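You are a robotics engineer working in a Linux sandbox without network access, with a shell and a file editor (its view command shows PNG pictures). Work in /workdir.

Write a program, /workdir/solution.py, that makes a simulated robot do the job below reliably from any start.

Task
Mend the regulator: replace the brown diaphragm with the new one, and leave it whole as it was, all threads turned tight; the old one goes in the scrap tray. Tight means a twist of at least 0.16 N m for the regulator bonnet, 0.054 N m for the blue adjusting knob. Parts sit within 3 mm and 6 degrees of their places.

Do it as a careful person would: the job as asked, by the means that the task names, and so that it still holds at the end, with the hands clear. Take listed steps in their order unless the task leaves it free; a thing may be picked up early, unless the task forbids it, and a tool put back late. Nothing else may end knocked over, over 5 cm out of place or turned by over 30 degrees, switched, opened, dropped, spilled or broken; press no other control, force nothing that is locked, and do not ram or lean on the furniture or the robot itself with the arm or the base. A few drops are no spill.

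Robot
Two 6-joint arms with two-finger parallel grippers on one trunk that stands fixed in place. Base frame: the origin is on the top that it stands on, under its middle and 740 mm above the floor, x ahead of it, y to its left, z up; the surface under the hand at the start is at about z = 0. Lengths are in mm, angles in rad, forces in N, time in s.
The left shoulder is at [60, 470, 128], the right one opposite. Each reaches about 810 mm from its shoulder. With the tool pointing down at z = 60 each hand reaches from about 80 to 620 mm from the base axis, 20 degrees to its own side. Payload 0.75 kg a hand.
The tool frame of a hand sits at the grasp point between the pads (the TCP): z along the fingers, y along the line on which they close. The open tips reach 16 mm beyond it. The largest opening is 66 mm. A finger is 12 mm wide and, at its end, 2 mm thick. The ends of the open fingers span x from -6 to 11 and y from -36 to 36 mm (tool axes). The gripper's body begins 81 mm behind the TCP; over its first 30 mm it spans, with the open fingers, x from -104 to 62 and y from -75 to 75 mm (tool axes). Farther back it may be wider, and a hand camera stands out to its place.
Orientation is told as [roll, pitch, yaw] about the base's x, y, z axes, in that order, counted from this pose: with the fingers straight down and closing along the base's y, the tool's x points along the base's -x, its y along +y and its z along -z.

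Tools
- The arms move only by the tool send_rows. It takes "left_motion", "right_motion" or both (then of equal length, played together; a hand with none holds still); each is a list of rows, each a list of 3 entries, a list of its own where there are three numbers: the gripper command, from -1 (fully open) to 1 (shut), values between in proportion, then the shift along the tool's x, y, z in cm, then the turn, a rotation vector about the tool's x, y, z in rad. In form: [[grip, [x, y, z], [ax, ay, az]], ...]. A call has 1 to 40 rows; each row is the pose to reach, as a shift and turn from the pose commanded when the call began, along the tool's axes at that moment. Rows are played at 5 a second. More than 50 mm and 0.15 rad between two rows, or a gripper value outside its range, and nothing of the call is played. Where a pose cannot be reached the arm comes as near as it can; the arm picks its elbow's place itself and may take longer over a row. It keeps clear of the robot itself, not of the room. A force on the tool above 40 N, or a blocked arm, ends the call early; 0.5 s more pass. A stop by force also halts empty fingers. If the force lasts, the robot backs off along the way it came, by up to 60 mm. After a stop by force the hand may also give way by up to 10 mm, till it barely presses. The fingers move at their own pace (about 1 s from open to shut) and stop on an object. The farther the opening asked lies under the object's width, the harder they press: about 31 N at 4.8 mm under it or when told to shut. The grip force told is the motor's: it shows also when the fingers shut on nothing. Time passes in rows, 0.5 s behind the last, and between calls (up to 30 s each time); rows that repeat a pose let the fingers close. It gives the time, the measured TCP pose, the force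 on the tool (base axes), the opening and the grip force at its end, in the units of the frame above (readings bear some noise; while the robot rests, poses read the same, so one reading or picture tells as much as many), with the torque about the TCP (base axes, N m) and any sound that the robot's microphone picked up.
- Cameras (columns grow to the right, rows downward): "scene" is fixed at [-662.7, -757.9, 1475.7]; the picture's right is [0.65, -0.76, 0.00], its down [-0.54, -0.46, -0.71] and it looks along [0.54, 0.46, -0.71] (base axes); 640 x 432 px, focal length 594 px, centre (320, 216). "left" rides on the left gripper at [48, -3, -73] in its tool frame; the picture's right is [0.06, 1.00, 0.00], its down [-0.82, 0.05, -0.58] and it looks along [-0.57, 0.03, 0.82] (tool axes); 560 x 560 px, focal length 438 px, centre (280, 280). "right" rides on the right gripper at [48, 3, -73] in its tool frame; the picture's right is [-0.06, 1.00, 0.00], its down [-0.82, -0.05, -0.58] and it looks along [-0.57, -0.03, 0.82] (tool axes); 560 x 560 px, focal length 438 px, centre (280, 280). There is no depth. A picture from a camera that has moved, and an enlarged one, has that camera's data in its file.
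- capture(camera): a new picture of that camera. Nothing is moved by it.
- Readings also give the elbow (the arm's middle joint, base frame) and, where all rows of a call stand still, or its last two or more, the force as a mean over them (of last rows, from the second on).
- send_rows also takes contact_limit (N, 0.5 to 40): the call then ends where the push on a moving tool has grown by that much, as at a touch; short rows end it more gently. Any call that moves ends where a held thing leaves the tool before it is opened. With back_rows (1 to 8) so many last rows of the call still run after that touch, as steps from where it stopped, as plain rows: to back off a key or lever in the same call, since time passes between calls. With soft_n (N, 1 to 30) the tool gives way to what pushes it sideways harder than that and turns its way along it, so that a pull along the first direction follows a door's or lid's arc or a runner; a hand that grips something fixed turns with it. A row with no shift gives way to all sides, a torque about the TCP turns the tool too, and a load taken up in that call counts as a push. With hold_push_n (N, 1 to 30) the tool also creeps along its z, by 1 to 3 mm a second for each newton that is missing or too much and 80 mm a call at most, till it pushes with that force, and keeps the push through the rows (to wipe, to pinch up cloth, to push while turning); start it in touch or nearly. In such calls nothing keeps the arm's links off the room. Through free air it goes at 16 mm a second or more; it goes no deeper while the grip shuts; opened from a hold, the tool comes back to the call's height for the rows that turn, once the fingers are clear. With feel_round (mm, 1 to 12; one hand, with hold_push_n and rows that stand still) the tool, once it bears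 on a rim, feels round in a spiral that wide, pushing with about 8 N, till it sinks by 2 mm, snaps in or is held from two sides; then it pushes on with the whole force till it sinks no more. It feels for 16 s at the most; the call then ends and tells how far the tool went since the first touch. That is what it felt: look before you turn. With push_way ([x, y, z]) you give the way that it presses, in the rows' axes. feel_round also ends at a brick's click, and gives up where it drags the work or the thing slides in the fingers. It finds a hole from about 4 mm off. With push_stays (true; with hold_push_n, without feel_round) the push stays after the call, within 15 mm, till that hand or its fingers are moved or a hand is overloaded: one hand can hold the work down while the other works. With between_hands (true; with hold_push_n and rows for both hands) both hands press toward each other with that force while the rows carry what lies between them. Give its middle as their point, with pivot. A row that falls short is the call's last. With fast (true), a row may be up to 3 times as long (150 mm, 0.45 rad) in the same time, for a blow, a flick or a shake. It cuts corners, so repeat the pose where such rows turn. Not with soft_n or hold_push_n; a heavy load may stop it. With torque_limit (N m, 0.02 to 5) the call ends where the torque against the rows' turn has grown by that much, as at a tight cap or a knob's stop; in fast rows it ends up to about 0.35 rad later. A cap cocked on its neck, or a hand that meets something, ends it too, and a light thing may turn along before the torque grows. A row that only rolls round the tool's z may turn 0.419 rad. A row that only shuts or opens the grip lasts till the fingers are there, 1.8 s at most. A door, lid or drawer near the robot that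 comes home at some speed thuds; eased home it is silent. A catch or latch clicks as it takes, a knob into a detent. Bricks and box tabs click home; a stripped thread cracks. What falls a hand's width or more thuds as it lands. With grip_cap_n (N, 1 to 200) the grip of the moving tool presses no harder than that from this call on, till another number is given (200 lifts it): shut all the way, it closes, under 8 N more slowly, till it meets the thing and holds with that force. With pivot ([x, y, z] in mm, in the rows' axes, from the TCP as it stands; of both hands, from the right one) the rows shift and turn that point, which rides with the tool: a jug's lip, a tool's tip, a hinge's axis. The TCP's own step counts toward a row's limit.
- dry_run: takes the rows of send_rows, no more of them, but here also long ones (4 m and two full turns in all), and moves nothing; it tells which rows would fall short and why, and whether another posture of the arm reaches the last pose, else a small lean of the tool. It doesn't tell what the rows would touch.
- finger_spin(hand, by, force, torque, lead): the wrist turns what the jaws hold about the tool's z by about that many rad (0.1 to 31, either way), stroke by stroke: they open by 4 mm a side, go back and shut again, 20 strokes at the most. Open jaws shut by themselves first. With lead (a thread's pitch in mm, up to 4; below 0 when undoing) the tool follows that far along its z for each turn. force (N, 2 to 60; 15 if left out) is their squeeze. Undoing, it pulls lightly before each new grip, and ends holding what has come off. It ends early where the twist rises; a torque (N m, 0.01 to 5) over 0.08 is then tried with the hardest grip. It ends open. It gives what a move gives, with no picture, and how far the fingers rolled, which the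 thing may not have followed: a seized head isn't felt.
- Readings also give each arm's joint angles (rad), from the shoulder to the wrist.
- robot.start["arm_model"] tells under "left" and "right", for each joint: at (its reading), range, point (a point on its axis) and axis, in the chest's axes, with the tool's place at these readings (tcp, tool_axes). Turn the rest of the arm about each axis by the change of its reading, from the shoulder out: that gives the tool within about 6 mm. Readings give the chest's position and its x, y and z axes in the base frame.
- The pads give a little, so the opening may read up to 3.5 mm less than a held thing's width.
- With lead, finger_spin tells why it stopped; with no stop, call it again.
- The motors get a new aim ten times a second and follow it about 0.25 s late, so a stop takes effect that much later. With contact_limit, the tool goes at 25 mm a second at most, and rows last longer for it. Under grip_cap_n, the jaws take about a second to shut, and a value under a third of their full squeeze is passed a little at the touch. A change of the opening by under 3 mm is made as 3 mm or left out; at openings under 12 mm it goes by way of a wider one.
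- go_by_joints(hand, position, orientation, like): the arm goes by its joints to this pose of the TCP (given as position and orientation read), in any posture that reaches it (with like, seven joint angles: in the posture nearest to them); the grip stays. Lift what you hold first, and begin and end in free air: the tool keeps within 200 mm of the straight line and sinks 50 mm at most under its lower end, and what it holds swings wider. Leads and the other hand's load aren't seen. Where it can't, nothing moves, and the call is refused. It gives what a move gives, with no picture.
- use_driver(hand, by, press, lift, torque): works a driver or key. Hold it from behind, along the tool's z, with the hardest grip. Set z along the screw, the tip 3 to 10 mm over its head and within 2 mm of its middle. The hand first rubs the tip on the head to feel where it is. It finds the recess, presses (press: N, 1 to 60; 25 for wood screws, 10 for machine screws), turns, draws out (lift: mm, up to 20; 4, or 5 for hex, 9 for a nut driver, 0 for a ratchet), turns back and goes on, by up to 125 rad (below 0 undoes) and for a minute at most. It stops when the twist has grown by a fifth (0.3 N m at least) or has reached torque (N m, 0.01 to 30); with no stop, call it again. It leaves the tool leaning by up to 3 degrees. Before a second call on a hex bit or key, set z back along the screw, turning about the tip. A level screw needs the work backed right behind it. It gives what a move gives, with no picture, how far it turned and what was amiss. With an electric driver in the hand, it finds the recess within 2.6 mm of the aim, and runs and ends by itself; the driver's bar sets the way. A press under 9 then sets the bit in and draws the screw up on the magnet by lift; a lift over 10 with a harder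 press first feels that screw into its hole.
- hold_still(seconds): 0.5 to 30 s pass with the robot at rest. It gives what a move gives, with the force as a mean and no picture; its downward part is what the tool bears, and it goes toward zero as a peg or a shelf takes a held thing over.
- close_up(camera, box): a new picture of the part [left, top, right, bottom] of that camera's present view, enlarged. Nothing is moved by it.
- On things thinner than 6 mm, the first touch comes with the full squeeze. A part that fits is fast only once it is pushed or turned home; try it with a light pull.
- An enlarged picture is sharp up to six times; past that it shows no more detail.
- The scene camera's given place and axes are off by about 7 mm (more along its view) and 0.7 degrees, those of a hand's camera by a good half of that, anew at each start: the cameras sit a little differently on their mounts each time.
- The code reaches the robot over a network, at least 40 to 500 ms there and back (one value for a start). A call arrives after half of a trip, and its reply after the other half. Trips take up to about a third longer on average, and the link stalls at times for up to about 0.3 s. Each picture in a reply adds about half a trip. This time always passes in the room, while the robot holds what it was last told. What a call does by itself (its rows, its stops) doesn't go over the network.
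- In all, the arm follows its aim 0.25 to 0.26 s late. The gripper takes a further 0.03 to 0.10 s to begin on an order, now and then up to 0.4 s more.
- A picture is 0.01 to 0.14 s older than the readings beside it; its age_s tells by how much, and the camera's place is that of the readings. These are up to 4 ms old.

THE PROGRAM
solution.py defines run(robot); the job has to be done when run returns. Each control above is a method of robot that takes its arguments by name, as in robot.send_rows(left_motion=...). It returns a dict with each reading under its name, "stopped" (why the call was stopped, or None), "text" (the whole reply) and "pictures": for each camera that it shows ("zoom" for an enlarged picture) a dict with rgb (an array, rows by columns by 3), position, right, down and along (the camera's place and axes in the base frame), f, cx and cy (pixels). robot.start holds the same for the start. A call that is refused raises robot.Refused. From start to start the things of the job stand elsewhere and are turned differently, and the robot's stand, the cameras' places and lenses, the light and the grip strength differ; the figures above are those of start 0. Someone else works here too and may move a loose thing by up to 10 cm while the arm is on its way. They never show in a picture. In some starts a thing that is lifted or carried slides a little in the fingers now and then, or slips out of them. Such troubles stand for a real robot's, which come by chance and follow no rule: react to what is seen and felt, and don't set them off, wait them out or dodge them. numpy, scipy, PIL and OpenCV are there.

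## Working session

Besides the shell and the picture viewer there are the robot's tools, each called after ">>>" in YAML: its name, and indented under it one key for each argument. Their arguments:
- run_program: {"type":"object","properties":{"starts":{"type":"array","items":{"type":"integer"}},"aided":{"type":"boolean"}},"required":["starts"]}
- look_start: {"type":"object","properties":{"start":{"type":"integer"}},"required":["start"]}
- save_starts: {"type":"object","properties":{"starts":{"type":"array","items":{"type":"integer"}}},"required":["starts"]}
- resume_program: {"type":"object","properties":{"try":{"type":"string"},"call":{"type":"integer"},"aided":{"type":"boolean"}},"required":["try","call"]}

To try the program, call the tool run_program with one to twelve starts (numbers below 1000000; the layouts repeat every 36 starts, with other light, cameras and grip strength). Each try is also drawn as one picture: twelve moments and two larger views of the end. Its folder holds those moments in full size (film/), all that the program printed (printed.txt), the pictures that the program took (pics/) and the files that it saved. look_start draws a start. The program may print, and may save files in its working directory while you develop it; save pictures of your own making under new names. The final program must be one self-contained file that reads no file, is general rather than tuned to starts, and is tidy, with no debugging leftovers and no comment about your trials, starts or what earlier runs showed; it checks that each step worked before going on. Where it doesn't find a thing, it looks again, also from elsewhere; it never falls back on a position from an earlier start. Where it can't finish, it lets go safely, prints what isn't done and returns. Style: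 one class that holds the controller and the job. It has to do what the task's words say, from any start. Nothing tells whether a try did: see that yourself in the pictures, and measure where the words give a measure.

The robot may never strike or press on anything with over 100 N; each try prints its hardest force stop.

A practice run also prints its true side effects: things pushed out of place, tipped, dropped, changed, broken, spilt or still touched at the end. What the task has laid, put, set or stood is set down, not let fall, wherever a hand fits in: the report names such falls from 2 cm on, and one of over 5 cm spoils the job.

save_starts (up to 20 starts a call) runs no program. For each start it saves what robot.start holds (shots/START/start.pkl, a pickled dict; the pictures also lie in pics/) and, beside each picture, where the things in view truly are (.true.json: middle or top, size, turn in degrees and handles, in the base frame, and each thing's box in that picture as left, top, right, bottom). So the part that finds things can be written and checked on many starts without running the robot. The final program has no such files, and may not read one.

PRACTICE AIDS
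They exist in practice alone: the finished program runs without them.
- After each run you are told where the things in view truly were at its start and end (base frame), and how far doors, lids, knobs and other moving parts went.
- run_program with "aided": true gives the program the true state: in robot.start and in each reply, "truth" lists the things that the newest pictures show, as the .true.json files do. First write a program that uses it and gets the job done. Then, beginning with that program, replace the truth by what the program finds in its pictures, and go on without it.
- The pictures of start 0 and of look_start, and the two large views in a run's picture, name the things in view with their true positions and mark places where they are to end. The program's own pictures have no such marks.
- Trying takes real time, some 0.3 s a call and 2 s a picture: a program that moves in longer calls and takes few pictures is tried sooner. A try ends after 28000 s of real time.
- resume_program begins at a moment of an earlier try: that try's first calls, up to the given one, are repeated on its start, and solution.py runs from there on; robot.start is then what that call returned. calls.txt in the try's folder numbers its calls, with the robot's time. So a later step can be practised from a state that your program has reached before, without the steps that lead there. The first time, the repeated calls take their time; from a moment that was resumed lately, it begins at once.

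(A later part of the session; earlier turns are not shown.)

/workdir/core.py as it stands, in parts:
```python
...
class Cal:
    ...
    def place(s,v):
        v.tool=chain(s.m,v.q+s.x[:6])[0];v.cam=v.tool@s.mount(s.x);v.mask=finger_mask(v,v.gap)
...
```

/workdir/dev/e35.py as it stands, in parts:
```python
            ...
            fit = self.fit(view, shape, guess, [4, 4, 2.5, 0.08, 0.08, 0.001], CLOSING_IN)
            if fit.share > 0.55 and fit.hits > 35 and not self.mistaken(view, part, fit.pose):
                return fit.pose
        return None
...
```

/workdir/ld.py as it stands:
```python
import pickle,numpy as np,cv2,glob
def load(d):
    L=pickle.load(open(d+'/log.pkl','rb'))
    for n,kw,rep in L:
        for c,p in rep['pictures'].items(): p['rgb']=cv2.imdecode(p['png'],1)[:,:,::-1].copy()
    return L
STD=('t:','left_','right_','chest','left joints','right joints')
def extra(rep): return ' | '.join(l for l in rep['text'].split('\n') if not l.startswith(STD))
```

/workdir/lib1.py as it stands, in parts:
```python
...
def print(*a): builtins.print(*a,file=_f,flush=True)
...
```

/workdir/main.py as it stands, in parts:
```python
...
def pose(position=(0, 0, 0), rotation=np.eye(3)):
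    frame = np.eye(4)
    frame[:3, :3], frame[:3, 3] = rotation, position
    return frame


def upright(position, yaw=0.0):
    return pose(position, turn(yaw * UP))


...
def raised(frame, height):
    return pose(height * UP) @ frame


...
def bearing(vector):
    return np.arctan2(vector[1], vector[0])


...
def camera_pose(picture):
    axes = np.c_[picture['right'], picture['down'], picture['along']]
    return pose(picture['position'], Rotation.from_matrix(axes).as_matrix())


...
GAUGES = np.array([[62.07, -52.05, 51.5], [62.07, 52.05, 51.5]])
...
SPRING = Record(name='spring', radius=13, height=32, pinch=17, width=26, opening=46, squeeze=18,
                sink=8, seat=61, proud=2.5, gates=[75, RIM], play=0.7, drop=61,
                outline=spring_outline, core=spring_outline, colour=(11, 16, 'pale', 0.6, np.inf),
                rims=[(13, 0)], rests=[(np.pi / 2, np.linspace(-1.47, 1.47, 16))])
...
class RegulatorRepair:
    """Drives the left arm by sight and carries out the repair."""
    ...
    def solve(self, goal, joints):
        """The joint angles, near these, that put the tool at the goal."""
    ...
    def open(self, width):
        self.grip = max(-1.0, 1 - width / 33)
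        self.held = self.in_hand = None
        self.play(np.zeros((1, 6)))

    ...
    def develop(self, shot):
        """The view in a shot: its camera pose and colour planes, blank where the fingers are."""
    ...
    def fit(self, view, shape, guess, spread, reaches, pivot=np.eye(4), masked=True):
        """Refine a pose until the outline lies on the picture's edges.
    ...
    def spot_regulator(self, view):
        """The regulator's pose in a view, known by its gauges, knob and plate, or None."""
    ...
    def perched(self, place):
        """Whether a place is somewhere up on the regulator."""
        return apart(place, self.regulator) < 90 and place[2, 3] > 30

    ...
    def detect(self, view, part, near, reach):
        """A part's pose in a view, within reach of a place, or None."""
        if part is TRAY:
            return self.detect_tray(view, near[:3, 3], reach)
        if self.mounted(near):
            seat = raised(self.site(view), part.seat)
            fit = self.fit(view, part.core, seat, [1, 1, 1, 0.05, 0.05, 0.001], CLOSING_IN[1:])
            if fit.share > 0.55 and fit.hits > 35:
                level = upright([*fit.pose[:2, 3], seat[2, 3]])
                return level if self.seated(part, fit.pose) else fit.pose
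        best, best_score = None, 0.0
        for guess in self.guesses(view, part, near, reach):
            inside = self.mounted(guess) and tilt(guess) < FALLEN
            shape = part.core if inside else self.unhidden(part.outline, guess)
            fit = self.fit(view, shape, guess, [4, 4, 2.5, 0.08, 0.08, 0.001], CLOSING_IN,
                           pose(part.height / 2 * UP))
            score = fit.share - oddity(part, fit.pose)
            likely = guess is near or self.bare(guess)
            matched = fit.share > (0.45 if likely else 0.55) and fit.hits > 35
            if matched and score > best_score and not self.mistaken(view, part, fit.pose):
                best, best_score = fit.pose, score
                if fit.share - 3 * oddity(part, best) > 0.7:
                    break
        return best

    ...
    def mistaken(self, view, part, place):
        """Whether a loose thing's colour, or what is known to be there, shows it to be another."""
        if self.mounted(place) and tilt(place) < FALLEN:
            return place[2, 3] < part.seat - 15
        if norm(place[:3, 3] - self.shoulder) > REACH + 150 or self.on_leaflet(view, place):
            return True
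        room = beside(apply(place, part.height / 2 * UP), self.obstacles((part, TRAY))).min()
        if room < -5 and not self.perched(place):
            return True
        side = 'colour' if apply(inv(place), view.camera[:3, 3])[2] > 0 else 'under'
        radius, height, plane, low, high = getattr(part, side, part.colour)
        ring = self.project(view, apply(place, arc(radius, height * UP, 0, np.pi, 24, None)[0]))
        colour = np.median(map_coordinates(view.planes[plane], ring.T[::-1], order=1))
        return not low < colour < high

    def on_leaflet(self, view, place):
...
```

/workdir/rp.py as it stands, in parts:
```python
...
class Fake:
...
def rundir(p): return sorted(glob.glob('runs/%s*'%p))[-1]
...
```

```bash
cd /workdir; cp main.py main_old.py; python - <<'E'
s=open('main.py').read()
a="""            if fit.share > 0.55 and fit.hits > 35:
                level = upright("""
b="""            if fit.share > 0.55 and fit.hits > 35 and not self.mistaken(view, part, fit.pose):
                level = upright("""
assert s.count(a)==1; s=s.replace(a,b)
a="""            return place[2, 3] < part.seat - 15
"""
b="""            vacant = part is SPRING and not self.coloured(view, part, place)
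            return vacant or place[2, 3] < part.seat - 15
"""
assert s.count(a)==1; s=s.replace(a,b)
a="""        if room < -5 and not self.perched(place):
            return True
        side = 'colour'"""
b="""        return (room < -5 and not self.perched(place)) or not self.coloured(view, part, place)

    def coloured(self, view, part, place):
        \"\"\"Whether a view shows the part's own colour at a place.\"\"\"
        side = 'colour'"""
assert s.count(a)==1; s=s.replace(a,b)
a="        return not low < colour < high\n"
assert s.count(a)==1; s=s.replace(a,"        return low < colour < high\n")
s=s.replace("Whether a loose thing's colour, or what is known to be there, shows it to be another.","Whether a thing's colour, or what is known to be there, shows it to be another.")
open('main.py','w').write(s)
E
diff main_old.py main.py; sed -n 905,934p main.py
cat > t57.py <<'E'
import sys,json,cv2,numpy as np,importlib
from ld import load
from rp import rundir,Fake
M=importlib.import_module(sys.argv[1]);L=load(rundir('063_start1056'))
job=M.RegulatorRepair(Fake(L,0));d='runs/069_start1079/pics/'
def view(n,gap=46):
    p=json.load(open(d+'%03d_left.json'%n));rgb=cv2.imread(d+'%03d_left.png'%n)[:,:,::-1]
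    q=job.solve(M.camera_pose(p)@np.linalg.inv(job.read_mount),job.joints)
    q=job.solve(M.camera_pose(p)@np.linalg.inv(job.read_mount),q)
    job.view=job.develop(dict(rgb=rgb,joints=q,gap=gap,focal=p['f'],centre=np.array([p['cx'],p['cy']])-.5));return job.view
rgb=cv2.imread(d+'000_left.png')[:,:,::-1];m=np.median(rgb[:300].reshape(-1,3),0);job.gain=np.float32(m/m.mean())
reg=job.spot_regulator(view(289));print(None if reg is None else reg[:3,3]);job.grasped=np.eye(4)
for n in (272,289,294,305,315,400,463):
    v=view(n)
    fits=[job.fit(v,M.regulator_outline,M.pose([x,y,z])@reg,[8,8,8,.05,.05,.05],[8,5,3,1.5,.8,.6]) for x in(-8,0,8) for y in(-8,0,8) for z in (0,)]
    f=max(fits,key=lambda f:f.share);job.regulator=f.pose
    r=job.detect(v,M.SPRING,M.raised(f.pose,61),40)
    print(n,'reg %.2f'%f.share,None if r is None else (np.linalg.inv(f.pose)@r)[:3,3].round(1),flush=True)
E
export OMP_NUM_THREADS=1 OPENBLAS_NUM_THREADS=1
(timeout 60 python t57.py main_old > /tmp/a.txt 2>&1 & timeout 60 python t57.py main > /tmp/b.txt 2>&1; wait); cat /tmp/a.txt; echo new; cat /tmp/b.txt
```

```text
1020c1020
<             if fit.share > 0.55 and fit.hits > 35:
---
>             if fit.share > 0.55 and fit.hits > 35 and not self.mistaken(view, part, fit.pose):
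1067c1067
<         """Whether a loose thing's colour, or what is known to be there, shows it to be another."""
---
>         """Whether a thing's colour, or what is known to be there, shows it to be another."""
1069c1069,1070
<             return place[2, 3] < part.seat - 15
---
>             vacant = part is SPRING and not self.coloured(view, part, place)
>             return vacant or place[2, 3] < part.seat - 15
1073,1074c1074,1077
<         if room < -5 and not self.perched(place):
<             return True
---
>         return (room < -5 and not self.perched(place)) or not self.coloured(view, part, place)
> 
>     def coloured(self, view, part, place):
>         """Whether a view shows the part's own colour at a place."""
1079c1082
<         return not low < colour < high
---
>         return low < colour < high

    def spot_regulator(self, view):
        """The regulator's pose in a view, known by its gauges, knob and plate, or None."""
        guesses = [] if self.regulator is None else [self.regulator]
        centre, reach = self.underfoot(view, GAUGES[0, 2]), 120 if guesses else 220
        faces = [place for _, place in self.candidates(view, gauge_outline, centre, reach)[:5]]
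        knobs = [place for _, place in self.candidates(view, knob_outline, centre, reach)[:2]]
        for knob, face, gauge in itertools.product(knobs, faces, GAUGES):
            if abs(norm(face - knob) - norm(gauge[:2])) < 14:
                guesses.append(upright(face, bearing(face - knob) - bearing(gauge)) @ pose(-gauge))
        for first, second in itertools.permutations(faces, 2):
            if abs(norm(second - first) - norm(GAUGES[1] - GAUGES[0])) < 10:
                between = upright((first + second) / 2, bearing(second - first) - np.pi / 2)
                guesses.append(between @ pose(-GAUGES.mean(0)))
        fits = [self.fit(view, regulator_outline, guess, [15, 15, 15, 0.06, 0.06, 0.06],
                         [7, 5, 3, 2, 1]) for guess in guesses]
        fits = [fit for fit in fits if fit.share > 0.72 and fit.hits > 60]
        return max(fits, key=lambda fit: fit.hits).pose if fits else None

    def find_regulator(self):
        for view in itertools.chain(self.survey(), self.survey()):
            middle = np.median(view.rgb[:180].reshape(-1, 3), axis=0)
            self.gain = np.float32(middle / middle.mean())
            found = self.spot_regulator(self.develop(view.shot))
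            if found is not None:
                self.regulator = upright([*found[:2, 3], 0], bearing(found[:3, 0]))
                return
        raise RuntimeError('the regulator was not found')

    def calibrate(self):
None
Traceback (most recent call last):
  File "/workdir/t57.py", line 15, in <module>
    fits=[job.fit(v,M.regulator_outline,M.pose([x,y,z])@reg,[8,8,8,.05,.05,.05],[8,5,3,1.5,.8,.6]) for x in(-8,0,8) for y in(-8,0,8) for z in (0,)]
                                        ~~~~~~~~~~~~~~~^~~~
ValueError: matmul: Input operand 1 does not have enough dimensions (has 0, gufunc core with signature (n?,k),(k,m?)->(n?,m?) requires 1)
new
None
Traceback (most recent call last):
  File "/workdir/t57.py", line 15, in <module>
    fits=[job.fit(v,M.regulator_outline,M.pose([x,y,z])@reg,[8,8,8,.05,.05,.05],[8,5,3,1.5,.8,.6]) for x in(-8,0,8) for y in(-8,0,8) for z in (0,)]
                                        ~~~~~~~~~~~~~~~^~~~
ValueError: matmul: Input operand 1 does not have enough dimensions (has 0, gufunc core with signature (n?,k),(k,m?)->(n?,m?) requires 1)
```

```bash
cd /workdir; python - <<'E'
s=open('t57.py').read()
a="reg=job.spot_regulator(view(289));"
b="""v=view(289)
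def bp(u,w):
    r=v.camera[:3,:3]@[*((np.array([u,w])*560/336-v.centre)/v.focal),1];return v.camera[:3,3]+r*(51.5-v.camera[2,3])/r[2]
f,g=bp(62,52),bp(156,144)
regs=[M.upright((f+g)/2,M.bearing(k*(g-f))-np.pi/2)@M.pose(-M.GAUGES.mean(0)) for k in(1,-1)]
reg=max((job.fit(v,M.regulator_outline,r,[15,15,15,.06,.06,.06],[7,5,3,2,1]) for r in regs),key=lambda f:f.share).pose
"""
open('t57.py','w').write(s.replace(a,b))
E
export OMP_NUM_THREADS=1 OPENBLAS_NUM_THREADS=1
(timeout 60 python t57.py main_old > /tmp/a.txt 2>&1 & timeout 60 python t57.py main > /tmp/b.txt 2>&1; wait); cat /tmp/a.txt; echo new; cat /tmp/b.txt
```

```text
[192.65625758 213.98922174  -1.01762925]
272 reg 0.81 [ 2.9  1.7 61. ]
289 reg 0.70 [ 3.7 -3.6 59.2]
294 reg 0.76 None
305 reg 1.00 None
315 reg 0.80 None
400 reg 0.93 None
463 reg 0.93 None
new
[192.65625758 213.98922174  -1.01762925]
272 reg 0.81 [ 2.9  1.7 61. ]
289 reg 0.70 None
294 reg 0.76 None
305 reg 1.00 None
315 reg 0.80 None
400 reg 0.93 None
463 reg 0.93 None
```

```bash
cd /workdir; cp main.py solution.py; cp main.py old/main_070.py; python -c "import ast;ast.parse(open('solution.py').read())"; awk 'length>100' solution.py | wc -l
```

```text
0
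```

>>> run_program:
  starts: [1079,1089,1090,1091,1092,1093,1094,1095,1096,1097,1098,1099]

```text
start 1079: the program ran to its end; ended at 944 s after 534 calls; force stops 0; side effects: none; picture: runs/070_start1079/film.png
truly, at the start (base frame, mm): new diaphragm middle [163.0, 91.0, 9.0], turned 132.0 degrees; regulator bonnet middle [200.0, 220.0, 84.0], turned -90.0 degrees; blue adjusting knob middle [200.0, 220.0, 129.0], turned -90.0 degrees; scrap tray top [226.0, -100.0, 4.0], turned -72.0 degrees; red hose plug middle [318.0, -460.0, 9.0], turned -90.0 degrees; red hose middle [225.0, -387.0, 5.0]; red hose plug middle [318.0, -315.0, 9.0], turned -90.0 degrees; hose chart middle [580.0, -550.0, 148.0], turned -90.0 degrees; work gloves middle [468.0, 626.0, 13.0], turned -170.0 degrees; blue hose plug middle [318.0, -255.0, 9.0], turned -90.0 degrees; leaflet middle [442.0, 168.0, 133.0], turned -94.0 degrees
truly, at the end (base frame, mm): regulator bonnet middle [200.0, 220.0, 84.0], turned 22.0 degrees; blue adjusting knob middle [200.0, 220.0, 129.0], turned 22.0 degrees; brown diaphragm middle [227.0, -99.0, 13.0], turned 151.0 degrees; scrap tray top [226.0, -100.0, 4.0], turned -72.0 degrees; leaflet middle [442.0, 168.0, 133.0], turned -94.0 degrees; red hose plug middle [318.0, -460.0, 9.0], turned -90.0 degrees; red hose middle [225.0, -387.0, 5.0]; red hose plug middle [318.0, -315.0, 9.0], turned -90.0 degrees; hose chart middle [580.0, -550.0, 148.0], turned -90.0 degrees; blue hose plug middle [318.0, -255.0, 9.0], turned -90.0 degrees; scrap tray middle [226.0, -100.0, 15.0], turned -72.0 degrees
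The regulator is mended.

start 1089: the program ran to its end; ended at 970 s after 620 calls; force stops 0; side effects: none; picture: runs/070_start1089/film.png
truly, at the start (base frame, mm): new diaphragm middle [152.0, -41.0, 9.0], turned 156.0 degrees; regulator bonnet middle [200.0, 120.0, 84.0], turned -90.0 degrees; blue adjusting knob middle [200.0, 120.0, 129.0], turned -90.0 degrees; scrap tray top [141.0, -166.0, 4.0], turned -29.0 degrees; leaflet middle [413.0, 178.0, 133.0], turned -86.0 degrees; scrap tray middle [141.0, -166.0, 15.0], turned -29.0 degrees; blue hose plug middle [318.0, -355.0, 9.0], turned -90.0 degrees
truly, at the end (base frame, mm): regulator bonnet middle [200.0, 120.0, 84.0], turned 70.0 degrees; blue adjusting knob middle [200.0, 120.0, 129.0], turned 70.0 degrees; brown diaphragm middle [143.0, -169.0, 13.0], turned 91.0 degrees; scrap tray top [141.0, -166.0, 4.0], turned -29.0 degrees; leaflet middle [413.0, 178.0, 133.0], turned -86.0 degrees; red hose plug middle [318.0, -415.0, 9.0], turned -90.0 degrees; red hose middle [225.0, -487.0, 5.0]; red hose plug middle [318.0, -560.0, 9.0], turned -90.0 degrees; blue hose plug middle [318.0, -355.0, 9.0], turned -90.0 degrees; scrap tray middle [141.0, -166.0, 15.0], turned -29.0 degrees; hose chart middle [580.0, -650.0, 148.0], turned -90.0 degrees
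The regulator is mended.

start 1090: the program ran to its end; ended at 986 s after 546 calls; force stops 0; side effects: none; picture: runs/070_start1090/film.png
truly, at the start (base frame, mm): new diaphragm middle [148.0, 179.0, 9.0], turned 34.0 degrees; regulator bonnet middle [250.0, 170.0, 84.0], turned -90.0 degrees; blue adjusting knob middle [250.0, 170.0, 129.0], turned -90.0 degrees; scrap tray top [298.0, -147.0, 4.0], turned -107.0 degrees; red hose middle [275.0, -437.0, 5.0]; red hose plug middle [368.0, -510.0, 9.0], turned -90.0 degrees; leaflet middle [439.0, 195.0, 133.0], turned -99.0 degrees; work gloves middle [518.0, 576.0, 13.0], turned -170.0 degrees; red hose plug middle [368.0, -365.0, 9.0], turned -90.0 degrees; blue hose plug middle [368.0, -305.0, 9.0], turned -90.0 degrees; hose chart middle [630.0, -600.0, 148.0], turned -90.0 degrees
truly, at the end (base frame, mm): regulator bonnet middle [250.0, 170.0, 84.0], turned -22.0 degrees; blue adjusting knob middle [250.0, 170.0, 129.0], turned -22.0 degrees; brown diaphragm middle [301.0, -153.0, 13.0], turned 172.0 degrees; scrap tray top [298.0, -147.0, 4.0], turned -107.0 degrees; leaflet middle [439.0, 195.0, 133.0], turned -99.0 degrees; red hose middle [275.0, -437.0, 5.0]; red hose plug middle [368.0, -510.0, 9.0], turned -90.0 degrees; red hose plug middle [368.0, -365.0, 9.0], turned -90.0 degrees; blue hose plug middle [368.0, -305.0, 9.0], turned -90.0 degrees; scrap tray middle [298.0, -147.0, 15.0], turned -107.0 degrees; hose chart middle [630.0, -600.0, 148.0], turned -90.0 degrees
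The regulator is mended.

start 1091: the program ran to its end; ended at 954 s after 593 calls; force stops 0; side effects: none; picture: runs/070_start1091/film.png
truly, at the start (base frame, mm): new diaphragm middle [83.0, 223.0, 9.0], turned -119.0 degrees; regulator bonnet middle [200.0, 320.0, 84.0], turned -90.0 degrees; blue adjusting knob middle [200.0, 320.0, 129.0], turned -90.0 degrees; scrap tray top [208.0, 124.0, 4.0], turned 6.0 degrees; leaflet middle [439.0, 266.0, 133.0], turned -84.0 degrees; red hose plug middle [318.0, -360.0, 9.0], turned -90.0 degrees; hose chart middle [580.0, -450.0, 148.0], turned -90.0 degrees; red hose middle [225.0, -287.0, 5.0]; red hose plug middle [318.0, -215.0, 9.0], turned -90.0 degrees; scrap tray middle [208.0, 124.0, 15.0], turned 6.0 degrees; work gloves middle [468.0, 726.0, 13.0], turned -170.0 degrees
truly, at the end (base frame, mm): regulator bonnet middle [200.0, 320.0, 84.0], turned -31.0 degrees; blue adjusting knob middle [200.0, 320.0, 129.0], turned -31.0 degrees; brown diaphragm middle [208.0, 124.0, 13.0], turned 156.0 degrees; scrap tray top [208.0, 124.0, 4.0], turned 6.0 degrees; leaflet middle [439.0, 266.0, 133.0], turned -84.0 degrees; scrap tray middle [208.0, 124.0, 15.0], turned 6.0 degrees; red hose plug middle [318.0, -360.0, 9.0], turned -90.0 degrees; hose chart middle [580.0, -450.0, 148.0], turned -90.0 degrees; red hose middle [225.0, -287.0, 5.0]; red hose plug middle [318.0, -215.0, 9.0], turned -90.0 degrees
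The regulator is mended.

start 1092: the program ran to its end; ended at 960 s after 527 calls; force stops 0; side effects: none; picture: runs/070_start1092/film.png
truly, at the start (base frame, mm): new diaphragm middle [273.0, 139.0, 9.0], turned 23.0 degrees; regulator bonnet middle [200.0, 320.0, 84.0], turned -90.0 degrees; blue adjusting knob middle [200.0, 320.0, 129.0], turned -90.0 degrees; scrap tray top [89.0, 130.0, 4.0], turned -39.0 degrees; leaflet middle [506.0, 381.0, 133.0], turned -97.0 degrees; red hose plug middle [318.0, -360.0, 9.0], turned -90.0 degrees; hose chart middle [580.0, -450.0, 148.0], turned -90.0 degrees; red hose middle [225.0, -287.0, 5.0]; red hose plug middle [318.0, -215.0, 9.0], turned -90.0 degrees; scrap tray middle [89.0, 130.0, 15.0], turned -39.0 degrees; blue hose plug middle [318.0, -155.0, 9.0], turned -90.0 degrees
truly, at the end (base frame, mm): regulator bonnet middle [200.0, 320.0, 84.0], turned 70.0 degrees; blue adjusting knob middle [200.0, 320.0, 129.0], turned 70.0 degrees; brown diaphragm middle [92.0, 128.0, 13.0], turned 114.0 degrees; scrap tray top [89.0, 130.0, 4.0], turned -39.0 degrees; red hose plug middle [318.0, -360.0, 9.0], turned -90.0 degrees; scrap tray middle [89.0, 130.0, 15.0], turned -39.0 degrees; hose chart middle [580.0, -450.0, 148.0], turned -90.0 degrees; leaflet middle [506.0, 381.0, 133.0], turned -97.0 degrees; red hose middle [225.0, -287.0, 5.0]; red hose plug middle [318.0, -215.0, 9.0], turned -90.0 degrees; blue hose plug middle [318.0, -155.0, 9.0], turned -90.0 degrees
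The regulator is mended.

start 1093: the program ran to its end; ended at 1029 s after 563 calls; force stops 0; side effects: none; picture: runs/070_start1093/film.png
truly, at the start (base frame, mm): new diaphragm middle [195.0, 81.0, 9.0], turned 139.0 degrees; regulator bonnet middle [300.0, 120.0, 84.0], turned -90.0 degrees; blue adjusting knob middle [300.0, 120.0, 129.0], turned -90.0 degrees; scrap tray top [222.0, -150.0, 4.0], turned -78.0 degrees; scrap tray middle [222.0, -150.0, 15.0], turned -78.0 degrees; leaflet middle [574.0, 34.0, 133.0], turned -100.0 degrees; blue hose plug middle [418.0, -355.0, 9.0], turned -90.0 degrees
truly, at the end (base frame, mm): regulator bonnet middle [300.0, 120.0, 84.0], turned -130.0 degrees; blue adjusting knob middle [300.0, 120.0, 129.0], turned -130.0 degrees; brown diaphragm middle [222.0, -153.0, 13.0], turned 131.0 degrees; scrap tray top [222.0, -150.0, 4.0], turned -78.0 degrees; red hose middle [325.0, -487.0, 5.0]; red hose plug middle [418.0, -415.0, 9.0], turned -90.0 degrees; red hose plug middle [418.0, -560.0, 9.0], turned -90.0 degrees; blue hose plug middle [418.0, -355.0, 9.0], turned -90.0 degrees; leaflet middle [574.0, 34.0, 133.0], turned -100.0 degrees; scrap tray middle [222.0, -150.0, 15.0], turned -78.0 degrees
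The regulator is mended.

start 1094: the program ran to its end; ended at 933 s after 588 calls; force stops 0; side effects: none; picture: runs/070_start1094/film.png
truly, at the start (base frame, mm): new diaphragm middle [300.0, 148.0, 9.0], turned 173.0 degrees; regulator bonnet middle [200.0, 120.0, 84.0], turned -90.0 degrees; blue adjusting knob middle [200.0, 120.0, 129.0], turned -90.0 degrees; scrap tray top [152.0, -120.0, 4.0], turned -24.0 degrees; red hose plug middle [318.0, -415.0, 9.0], turned -90.0 degrees; red hose plug middle [318.0, -560.0, 9.0], turned -90.0 degrees; red hose middle [225.0, -487.0, 5.0]; blue hose plug middle [318.0, -355.0, 9.0], turned -90.0 degrees; leaflet middle [460.0, 62.0, 133.0], turned -93.0 degrees; hose chart middle [580.0, -650.0, 148.0], turned -90.0 degrees; work gloves middle [468.0, 526.0, 13.0], turned -170.0 degrees
truly, at the end (base frame, mm): regulator bonnet middle [200.0, 120.0, 84.0], turned 81.0 degrees; blue adjusting knob middle [200.0, 120.0, 129.0], turned 81.0 degrees; brown diaphragm middle [156.0, -121.0, 13.0], turned 74.0 degrees; scrap tray top [152.0, -120.0, 4.0], turned -24.0 degrees; leaflet middle [460.0, 62.0, 133.0], turned -93.0 degrees; red hose plug middle [318.0, -415.0, 9.0], turned -90.0 degrees; red hose plug middle [318.0, -560.0, 9.0], turned -90.0 degrees; red hose middle [225.0, -487.0, 5.0]; blue hose plug middle [318.0, -355.0, 9.0], turned -90.0 degrees; scrap tray middle [152.0, -120.0, 15.0], turned -24.0 degrees; hose chart middle [580.0, -650.0, 148.0], turned -90.0 degrees
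The regulator is mended.

start 1095: the program ran to its end; ended at 1075 s after 584 calls; force stops 0; side effects: none; picture: runs/070_start1095/film.png
truly, at the start (base frame, mm): new diaphragm middle [167.0, 30.0, 9.0], turned -90.0 degrees; regulator bonnet middle [250.0, 70.0, 84.0], turned -90.0 degrees; blue adjusting knob middle [250.0, 70.0, 129.0], turned -90.0 degrees; scrap tray top [187.0, -104.0, 4.0], turned -73.0 degrees; scrap tray middle [187.0, -104.0, 15.0], turned -73.0 degrees; leaflet middle [497.0, 76.0, 133.0], turned -105.0 degrees; work gloves middle [518.0, 476.0, 13.0], turned -170.0 degrees
truly, at the end (base frame, mm): regulator bonnet middle [250.0, 70.0, 84.0], turned -40.0 degrees; blue adjusting knob middle [250.0, 70.0, 129.0], turned -40.0 degrees; brown diaphragm middle [187.0, -105.0, 13.0], turned 124.0 degrees; scrap tray top [187.0, -104.0, 4.0], turned -73.0 degrees; red hose middle [275.0, -537.0, 5.0]; red hose plug middle [368.0, -465.0, 9.0], turned -90.0 degrees; blue hose plug middle [368.0, -405.0, 9.0], turned -90.0 degrees; leaflet middle [497.0, 76.0, 133.0], turned -105.0 degrees; scrap tray middle [187.0, -104.0, 15.0], turned -73.0 degrees; red hose plug middle [368.0, -610.0, 9.0], turned -90.0 degrees; hose chart middle [630.0, -700.0, 148.0], turned -90.0 degrees
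The regulator is mended.

start 1096: the program ran to its end; ended at 976 s after 575 calls; force stops 0; side effects: none; picture: runs/070_start1096/film.png
truly, at the start (base frame, mm): new diaphragm middle [117.0, -2.0, 9.0], turned -12.0 degrees; regulator bonnet middle [300.0, 120.0, 84.0], turned -90.0 degrees; blue adjusting knob middle [300.0, 120.0, 129.0], turned -90.0 degrees; scrap tray top [363.0, -61.0, 4.0], turned -122.0 degrees; scrap tray middle [363.0, -61.0, 15.0], turned -122.0 degrees; leaflet middle [611.0, 139.0, 133.0], turned -86.0 degrees; blue hose plug middle [418.0, -355.0, 9.0], turned -90.0 degrees; work gloves middle [568.0, 526.0, 13.0], turned -170.0 degrees
truly, at the end (base frame, mm): regulator bonnet middle [300.0, 120.0, 84.0], turned 35.0 degrees; blue adjusting knob middle [300.0, 120.0, 129.0], turned 35.0 degrees; brown diaphragm middle [361.0, -62.0, 13.0], turned -163.0 degrees; red hose middle [325.0, -487.0, 5.0]; red hose plug middle [418.0, -415.0, 9.0], turned -90.0 degrees; red hose plug middle [418.0, -560.0, 9.0], turned -90.0 degrees; scrap tray middle [363.0, -61.0, 15.0], turned -122.0 degrees; blue hose plug middle [418.0, -355.0, 9.0], turned -90.0 degrees; leaflet middle [611.0, 139.0, 133.0], turned -86.0 degrees
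The regulator is mended.

start 1097: the program ran to its end; ended at 982 s after 602 calls; force stops 0; side effects: none; picture: runs/070_start1097/film.png
truly, at the start (base frame, mm): new diaphragm middle [15.0, 186.0, 9.0], turned 165.0 degrees; regulator bonnet middle [150.0, 320.0, 84.0], turned -90.0 degrees; blue adjusting knob middle [150.0, 320.0, 129.0], turned -90.0 degrees; scrap tray top [166.0, 94.0, 4.0], turned -166.0 degrees; leaflet middle [354.0, 363.0, 133.0], turned -88.0 degrees; hose chart middle [530.0, -450.0, 148.0], turned -90.0 degrees; red hose plug middle [268.0, -360.0, 9.0], turned -90.0 degrees; red hose middle [175.0, -287.0, 5.0]; work gloves middle [418.0, 726.0, 13.0], turned -170.0 degrees; blue hose plug middle [268.0, -155.0, 9.0], turned -90.0 degrees
truly, at the end (base frame, mm): regulator bonnet middle [150.0, 320.0, 84.0], turned -50.0 degrees; blue adjusting knob middle [150.0, 320.0, 129.0], turned -50.0 degrees; brown diaphragm middle [170.0, 95.0, 13.0], turned 156.0 degrees; scrap tray top [166.0, 94.0, 4.0], turned -166.0 degrees; leaflet middle [354.0, 363.0, 133.0], turned -88.0 degrees; hose chart middle [530.0, -450.0, 148.0], turned -90.0 degrees; red hose plug middle [268.0, -360.0, 9.0], turned -90.0 degrees; scrap tray middle [166.0, 94.0, 15.0], turned -166.0 degrees; red hose middle [175.0, -287.0, 5.0]; blue hose plug middle [268.0, -155.0, 9.0], turned -90.0 degrees
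The regulator is mended.

start 1098: the program ran to its end; ended at 1039 s after 599 calls; force stops 0; side effects: none; picture: runs/070_start1098/film.png
truly, at the start (base frame, mm): new diaphragm middle [108.0, 51.0, 9.0], turned -29.0 degrees; regulator bonnet middle [150.0, 320.0, 84.0], turned -90.0 degrees; blue adjusting knob middle [150.0, 320.0, 129.0], turned -90.0 degrees; scrap tray top [26.0, 231.0, 4.0], turned 68.0 degrees; leaflet middle [419.0, 334.0, 133.0], turned -89.0 degrees; hose chart middle [530.0, -450.0, 148.0], turned -90.0 degrees; red hose plug middle [268.0, -360.0, 9.0], turned -90.0 degrees; red hose middle [175.0, -287.0, 5.0]; red hose plug middle [268.0, -215.0, 9.0], turned -90.0 degrees; work gloves middle [418.0, 726.0, 13.0], turned -170.0 degrees; blue hose plug middle [268.0, -155.0, 9.0], turned -90.0 degrees; scrap tray middle [26.0, 231.0, 15.0], turned 68.0 degrees
truly, at the end (base frame, mm): regulator bonnet middle [150.0, 320.0, 84.0], turned 8.0 degrees; blue adjusting knob middle [150.0, 320.0, 129.0], turned 8.0 degrees; brown diaphragm middle [23.0, 228.0, 13.0], turned 24.0 degrees; scrap tray top [26.0, 231.0, 4.0], turned 68.0 degrees; scrap tray middle [26.0, 231.0, 15.0], turned 68.0 degrees; hose chart middle [530.0, -450.0, 148.0], turned -90.0 degrees; leaflet middle [419.0, 334.0, 133.0], turned -89.0 degrees; red hose plug middle [268.0, -360.0, 9.0], turned -90.0 degrees; red hose middle [175.0, -287.0, 5.0]; red hose plug middle [268.0, -215.0, 9.0], turned -90.0 degrees; blue hose plug middle [268.0, -155.0, 9.0], turned -90.0 degrees
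The regulator is mended.

start 1099: the program ran to its end; ended at 827 s after 520 calls; force stops 0; side effects: none; picture: runs/070_start1099/film.png
truly, at the start (base frame, mm): new diaphragm middle [298.0, 100.0, 9.0], turned 139.0 degrees; regulator bonnet middle [300.0, 270.0, 84.0], turned -90.0 degrees; blue adjusting knob middle [300.0, 270.0, 129.0], turned -90.0 degrees; scrap tray top [292.0, -27.0, 4.0], turned -90.0 degrees; red hose plug middle [418.0, -410.0, 9.0], turned -90.0 degrees; red hose middle [325.0, -337.0, 5.0]; leaflet middle [556.0, 197.0, 133.0], turned -109.0 degrees; red hose plug middle [418.0, -265.0, 9.0], turned -90.0 degrees; blue hose plug middle [418.0, -205.0, 9.0], turned -90.0 degrees; hose chart middle [680.0, -500.0, 148.0], turned -90.0 degrees
truly, at the end (base frame, mm): regulator bonnet middle [300.0, 270.0, 84.0], turned -96.0 degrees; blue adjusting knob middle [300.0, 270.0, 129.0], turned -96.0 degrees; brown diaphragm middle [291.0, -27.0, 13.0], turned -108.0 degrees; scrap tray top [292.0, -27.0, 4.0], turned -90.0 degrees; leaflet middle [556.0, 197.0, 133.0], turned -109.0 degrees; red hose plug middle [418.0, -410.0, 9.0], turned -90.0 degrees; red hose middle [325.0, -337.0, 5.0]; scrap tray middle [292.0, -27.0, 15.0], turned -90.0 degrees; red hose plug middle [418.0, -265.0, 9.0], turned -90.0 degrees; blue hose plug middle [418.0, -205.0, 9.0], turned -90.0 degrees; hose chart middle [680.0, -500.0, 148.0], turned -90.0 degrees
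The regulator is mended.
```

```bash
cd /workdir; cat t54.py; echo; cat > t58.py <<'E'
import cv2,sys,numpy as np,glob
fs=sorted(glob.glob('runs/%s/pics/*_left.png'%sys.argv[1]))
fs=[f for f in fs if int(f.split('/')[-1][:3])>=int(sys.argv[2])]
ims=[]
for f in fs:
    im=cv2.resize(cv2.imread(f),(160,160),interpolation=cv2.INTER_AREA);cv2.putText(im,f.split('/')[-1][:3],(2,12),0,.45,(0,0,255),1);ims.append(im)
while len(ims)%11: ims.append(0*ims[0])
cv2.imwrite(sys.argv[3],np.vstack([np.hstack(ims[i:i+11]) for i in range(0,len(ims),11)]))
E
python t58.py 070_start1079 190 v/a.jpg; ls runs/070_start1079/film; for d in runs/070_*; do echo -n "$d "; ls $d/pics/*_left.png | wc -l; done
```

```text
import cv2,glob,sys,numpy as np
ims=[]
for d in sorted(glob.glob('runs/%s_start*'%sys.argv[1])):
    im=cv2.imread(d+'/film.png')[600:1000,23:616];im=cv2.resize(im,(400,270),interpolation=cv2.INTER_AREA);cv2.putText(im,d[-4:],(4,18),0,.6,(0,0,255),2);ims.append(im)
cv2.imwrite('v/a.jpg',np.vstack([np.hstack(ims[i:i+4]) for i in range(0,12,4)]))

00_0s.png
01_35s.png
02_76s.png
03_98s.png
04_153s.png
05_219s.png
06_309s.png
07_426s.png
08_588s.png
09_689s.png
10_815s.png
11_944s.png
runs/070_start1079 94
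runs/070_start1089 102
runs/070_start1090 95
runs/070_start1091 102
runs/070_start1092 94
runs/070_start1093 97
runs/070_start1094 105
runs/070_start1095 104
runs/070_start1096 104
runs/070_start1097 103
runs/070_start1098 103
runs/070_start1099 96
```

View /workdir/v/a.jpg

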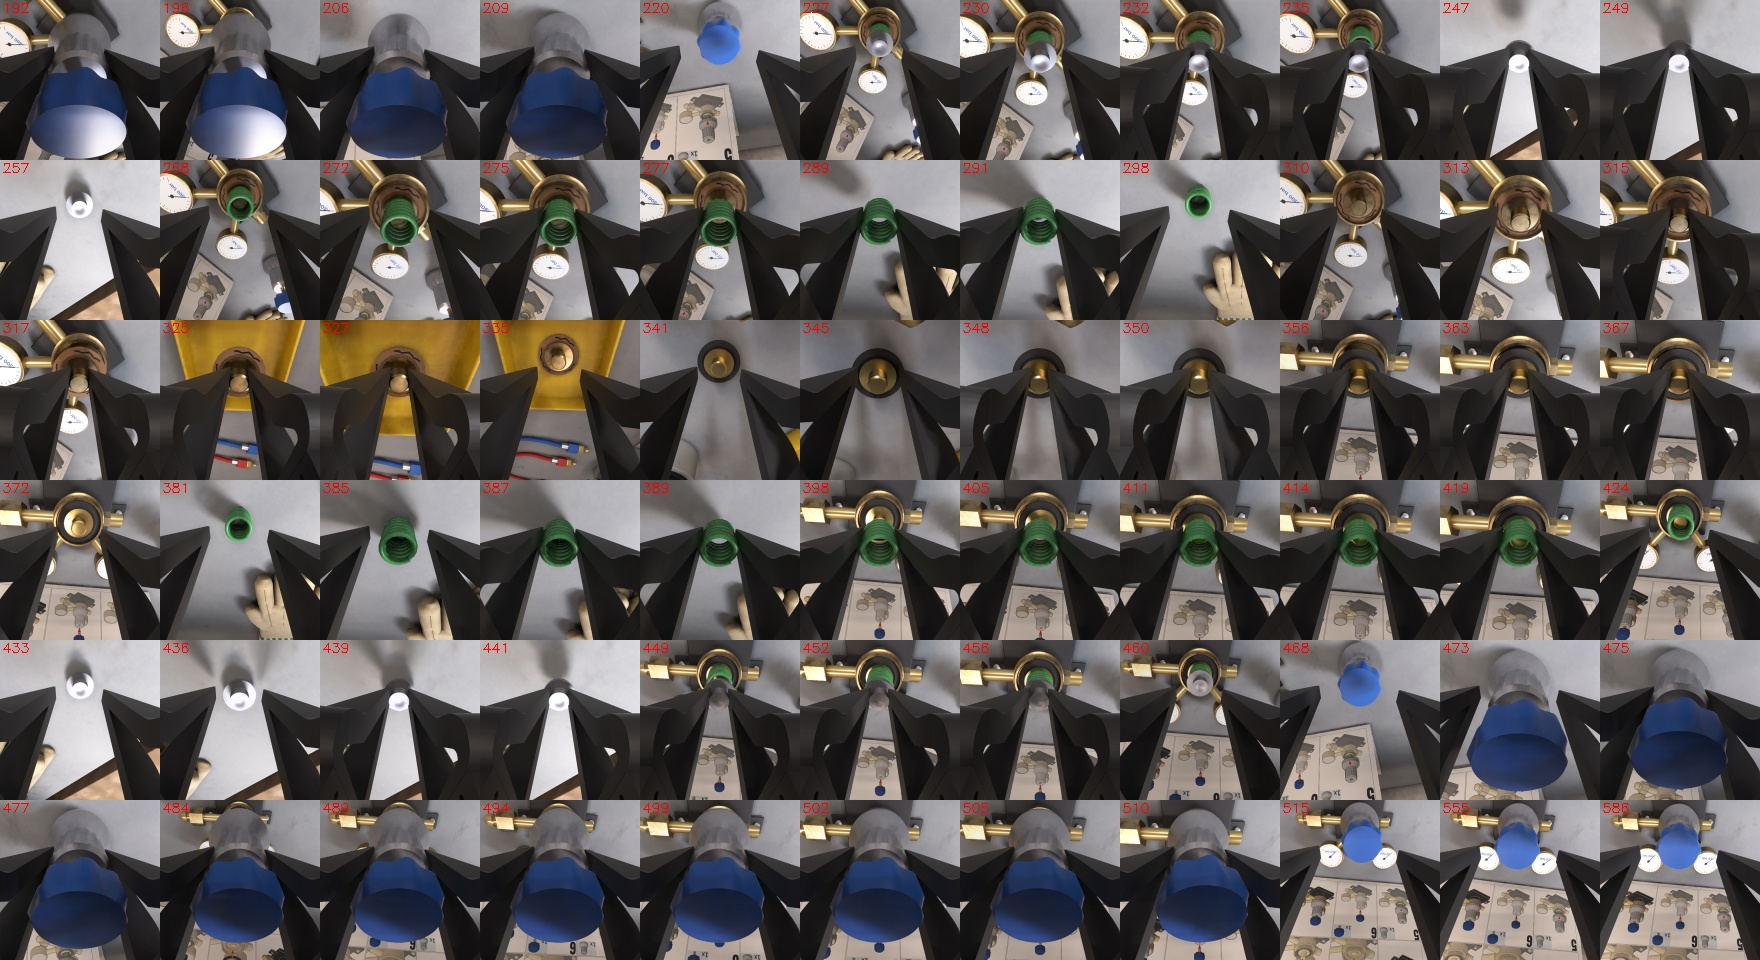

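```bash
cd /workdir; cat > t59.py <<'E'
import cv2,sys,numpy as np,glob
rows=[]
for r in sys.argv[2:]:
    fs=sorted(glob.glob('runs/070_start%s/pics/*_left.png'%r))[27:]
    ims=[]
    for f in fs:
        im=cv2.resize(cv2.imread(f)[:420,70:490],(96,96),interpolation=cv2.INTER_AREA);cv2.putText(im,f.split('/')[-1][:3] if ims else r,(1,10),0,.38,(0,0,255),1);ims.append(im)
    while len(ims)%20: ims.append(0*ims[0])
    rows+=[np.hstack(ims[i:i+20]) for i in range(0,len(ims),20)]+[np.full((6,1920,3),255,np.uint8)]
cv2.imwrite(sys.argv[1],np.vstack(rows))
E
python t59.py v/b.jpg 1089 1090 1091; python t59.py v/c.jpg 1092 1093 1094; python t59.py v/d.jpg 1095 1096 1097; python t59.py v/e.jpg 1098 1099; python t54.py 070; cmp solution.py runs/070_start1099/solution.py && echo same
```

```text
same
```

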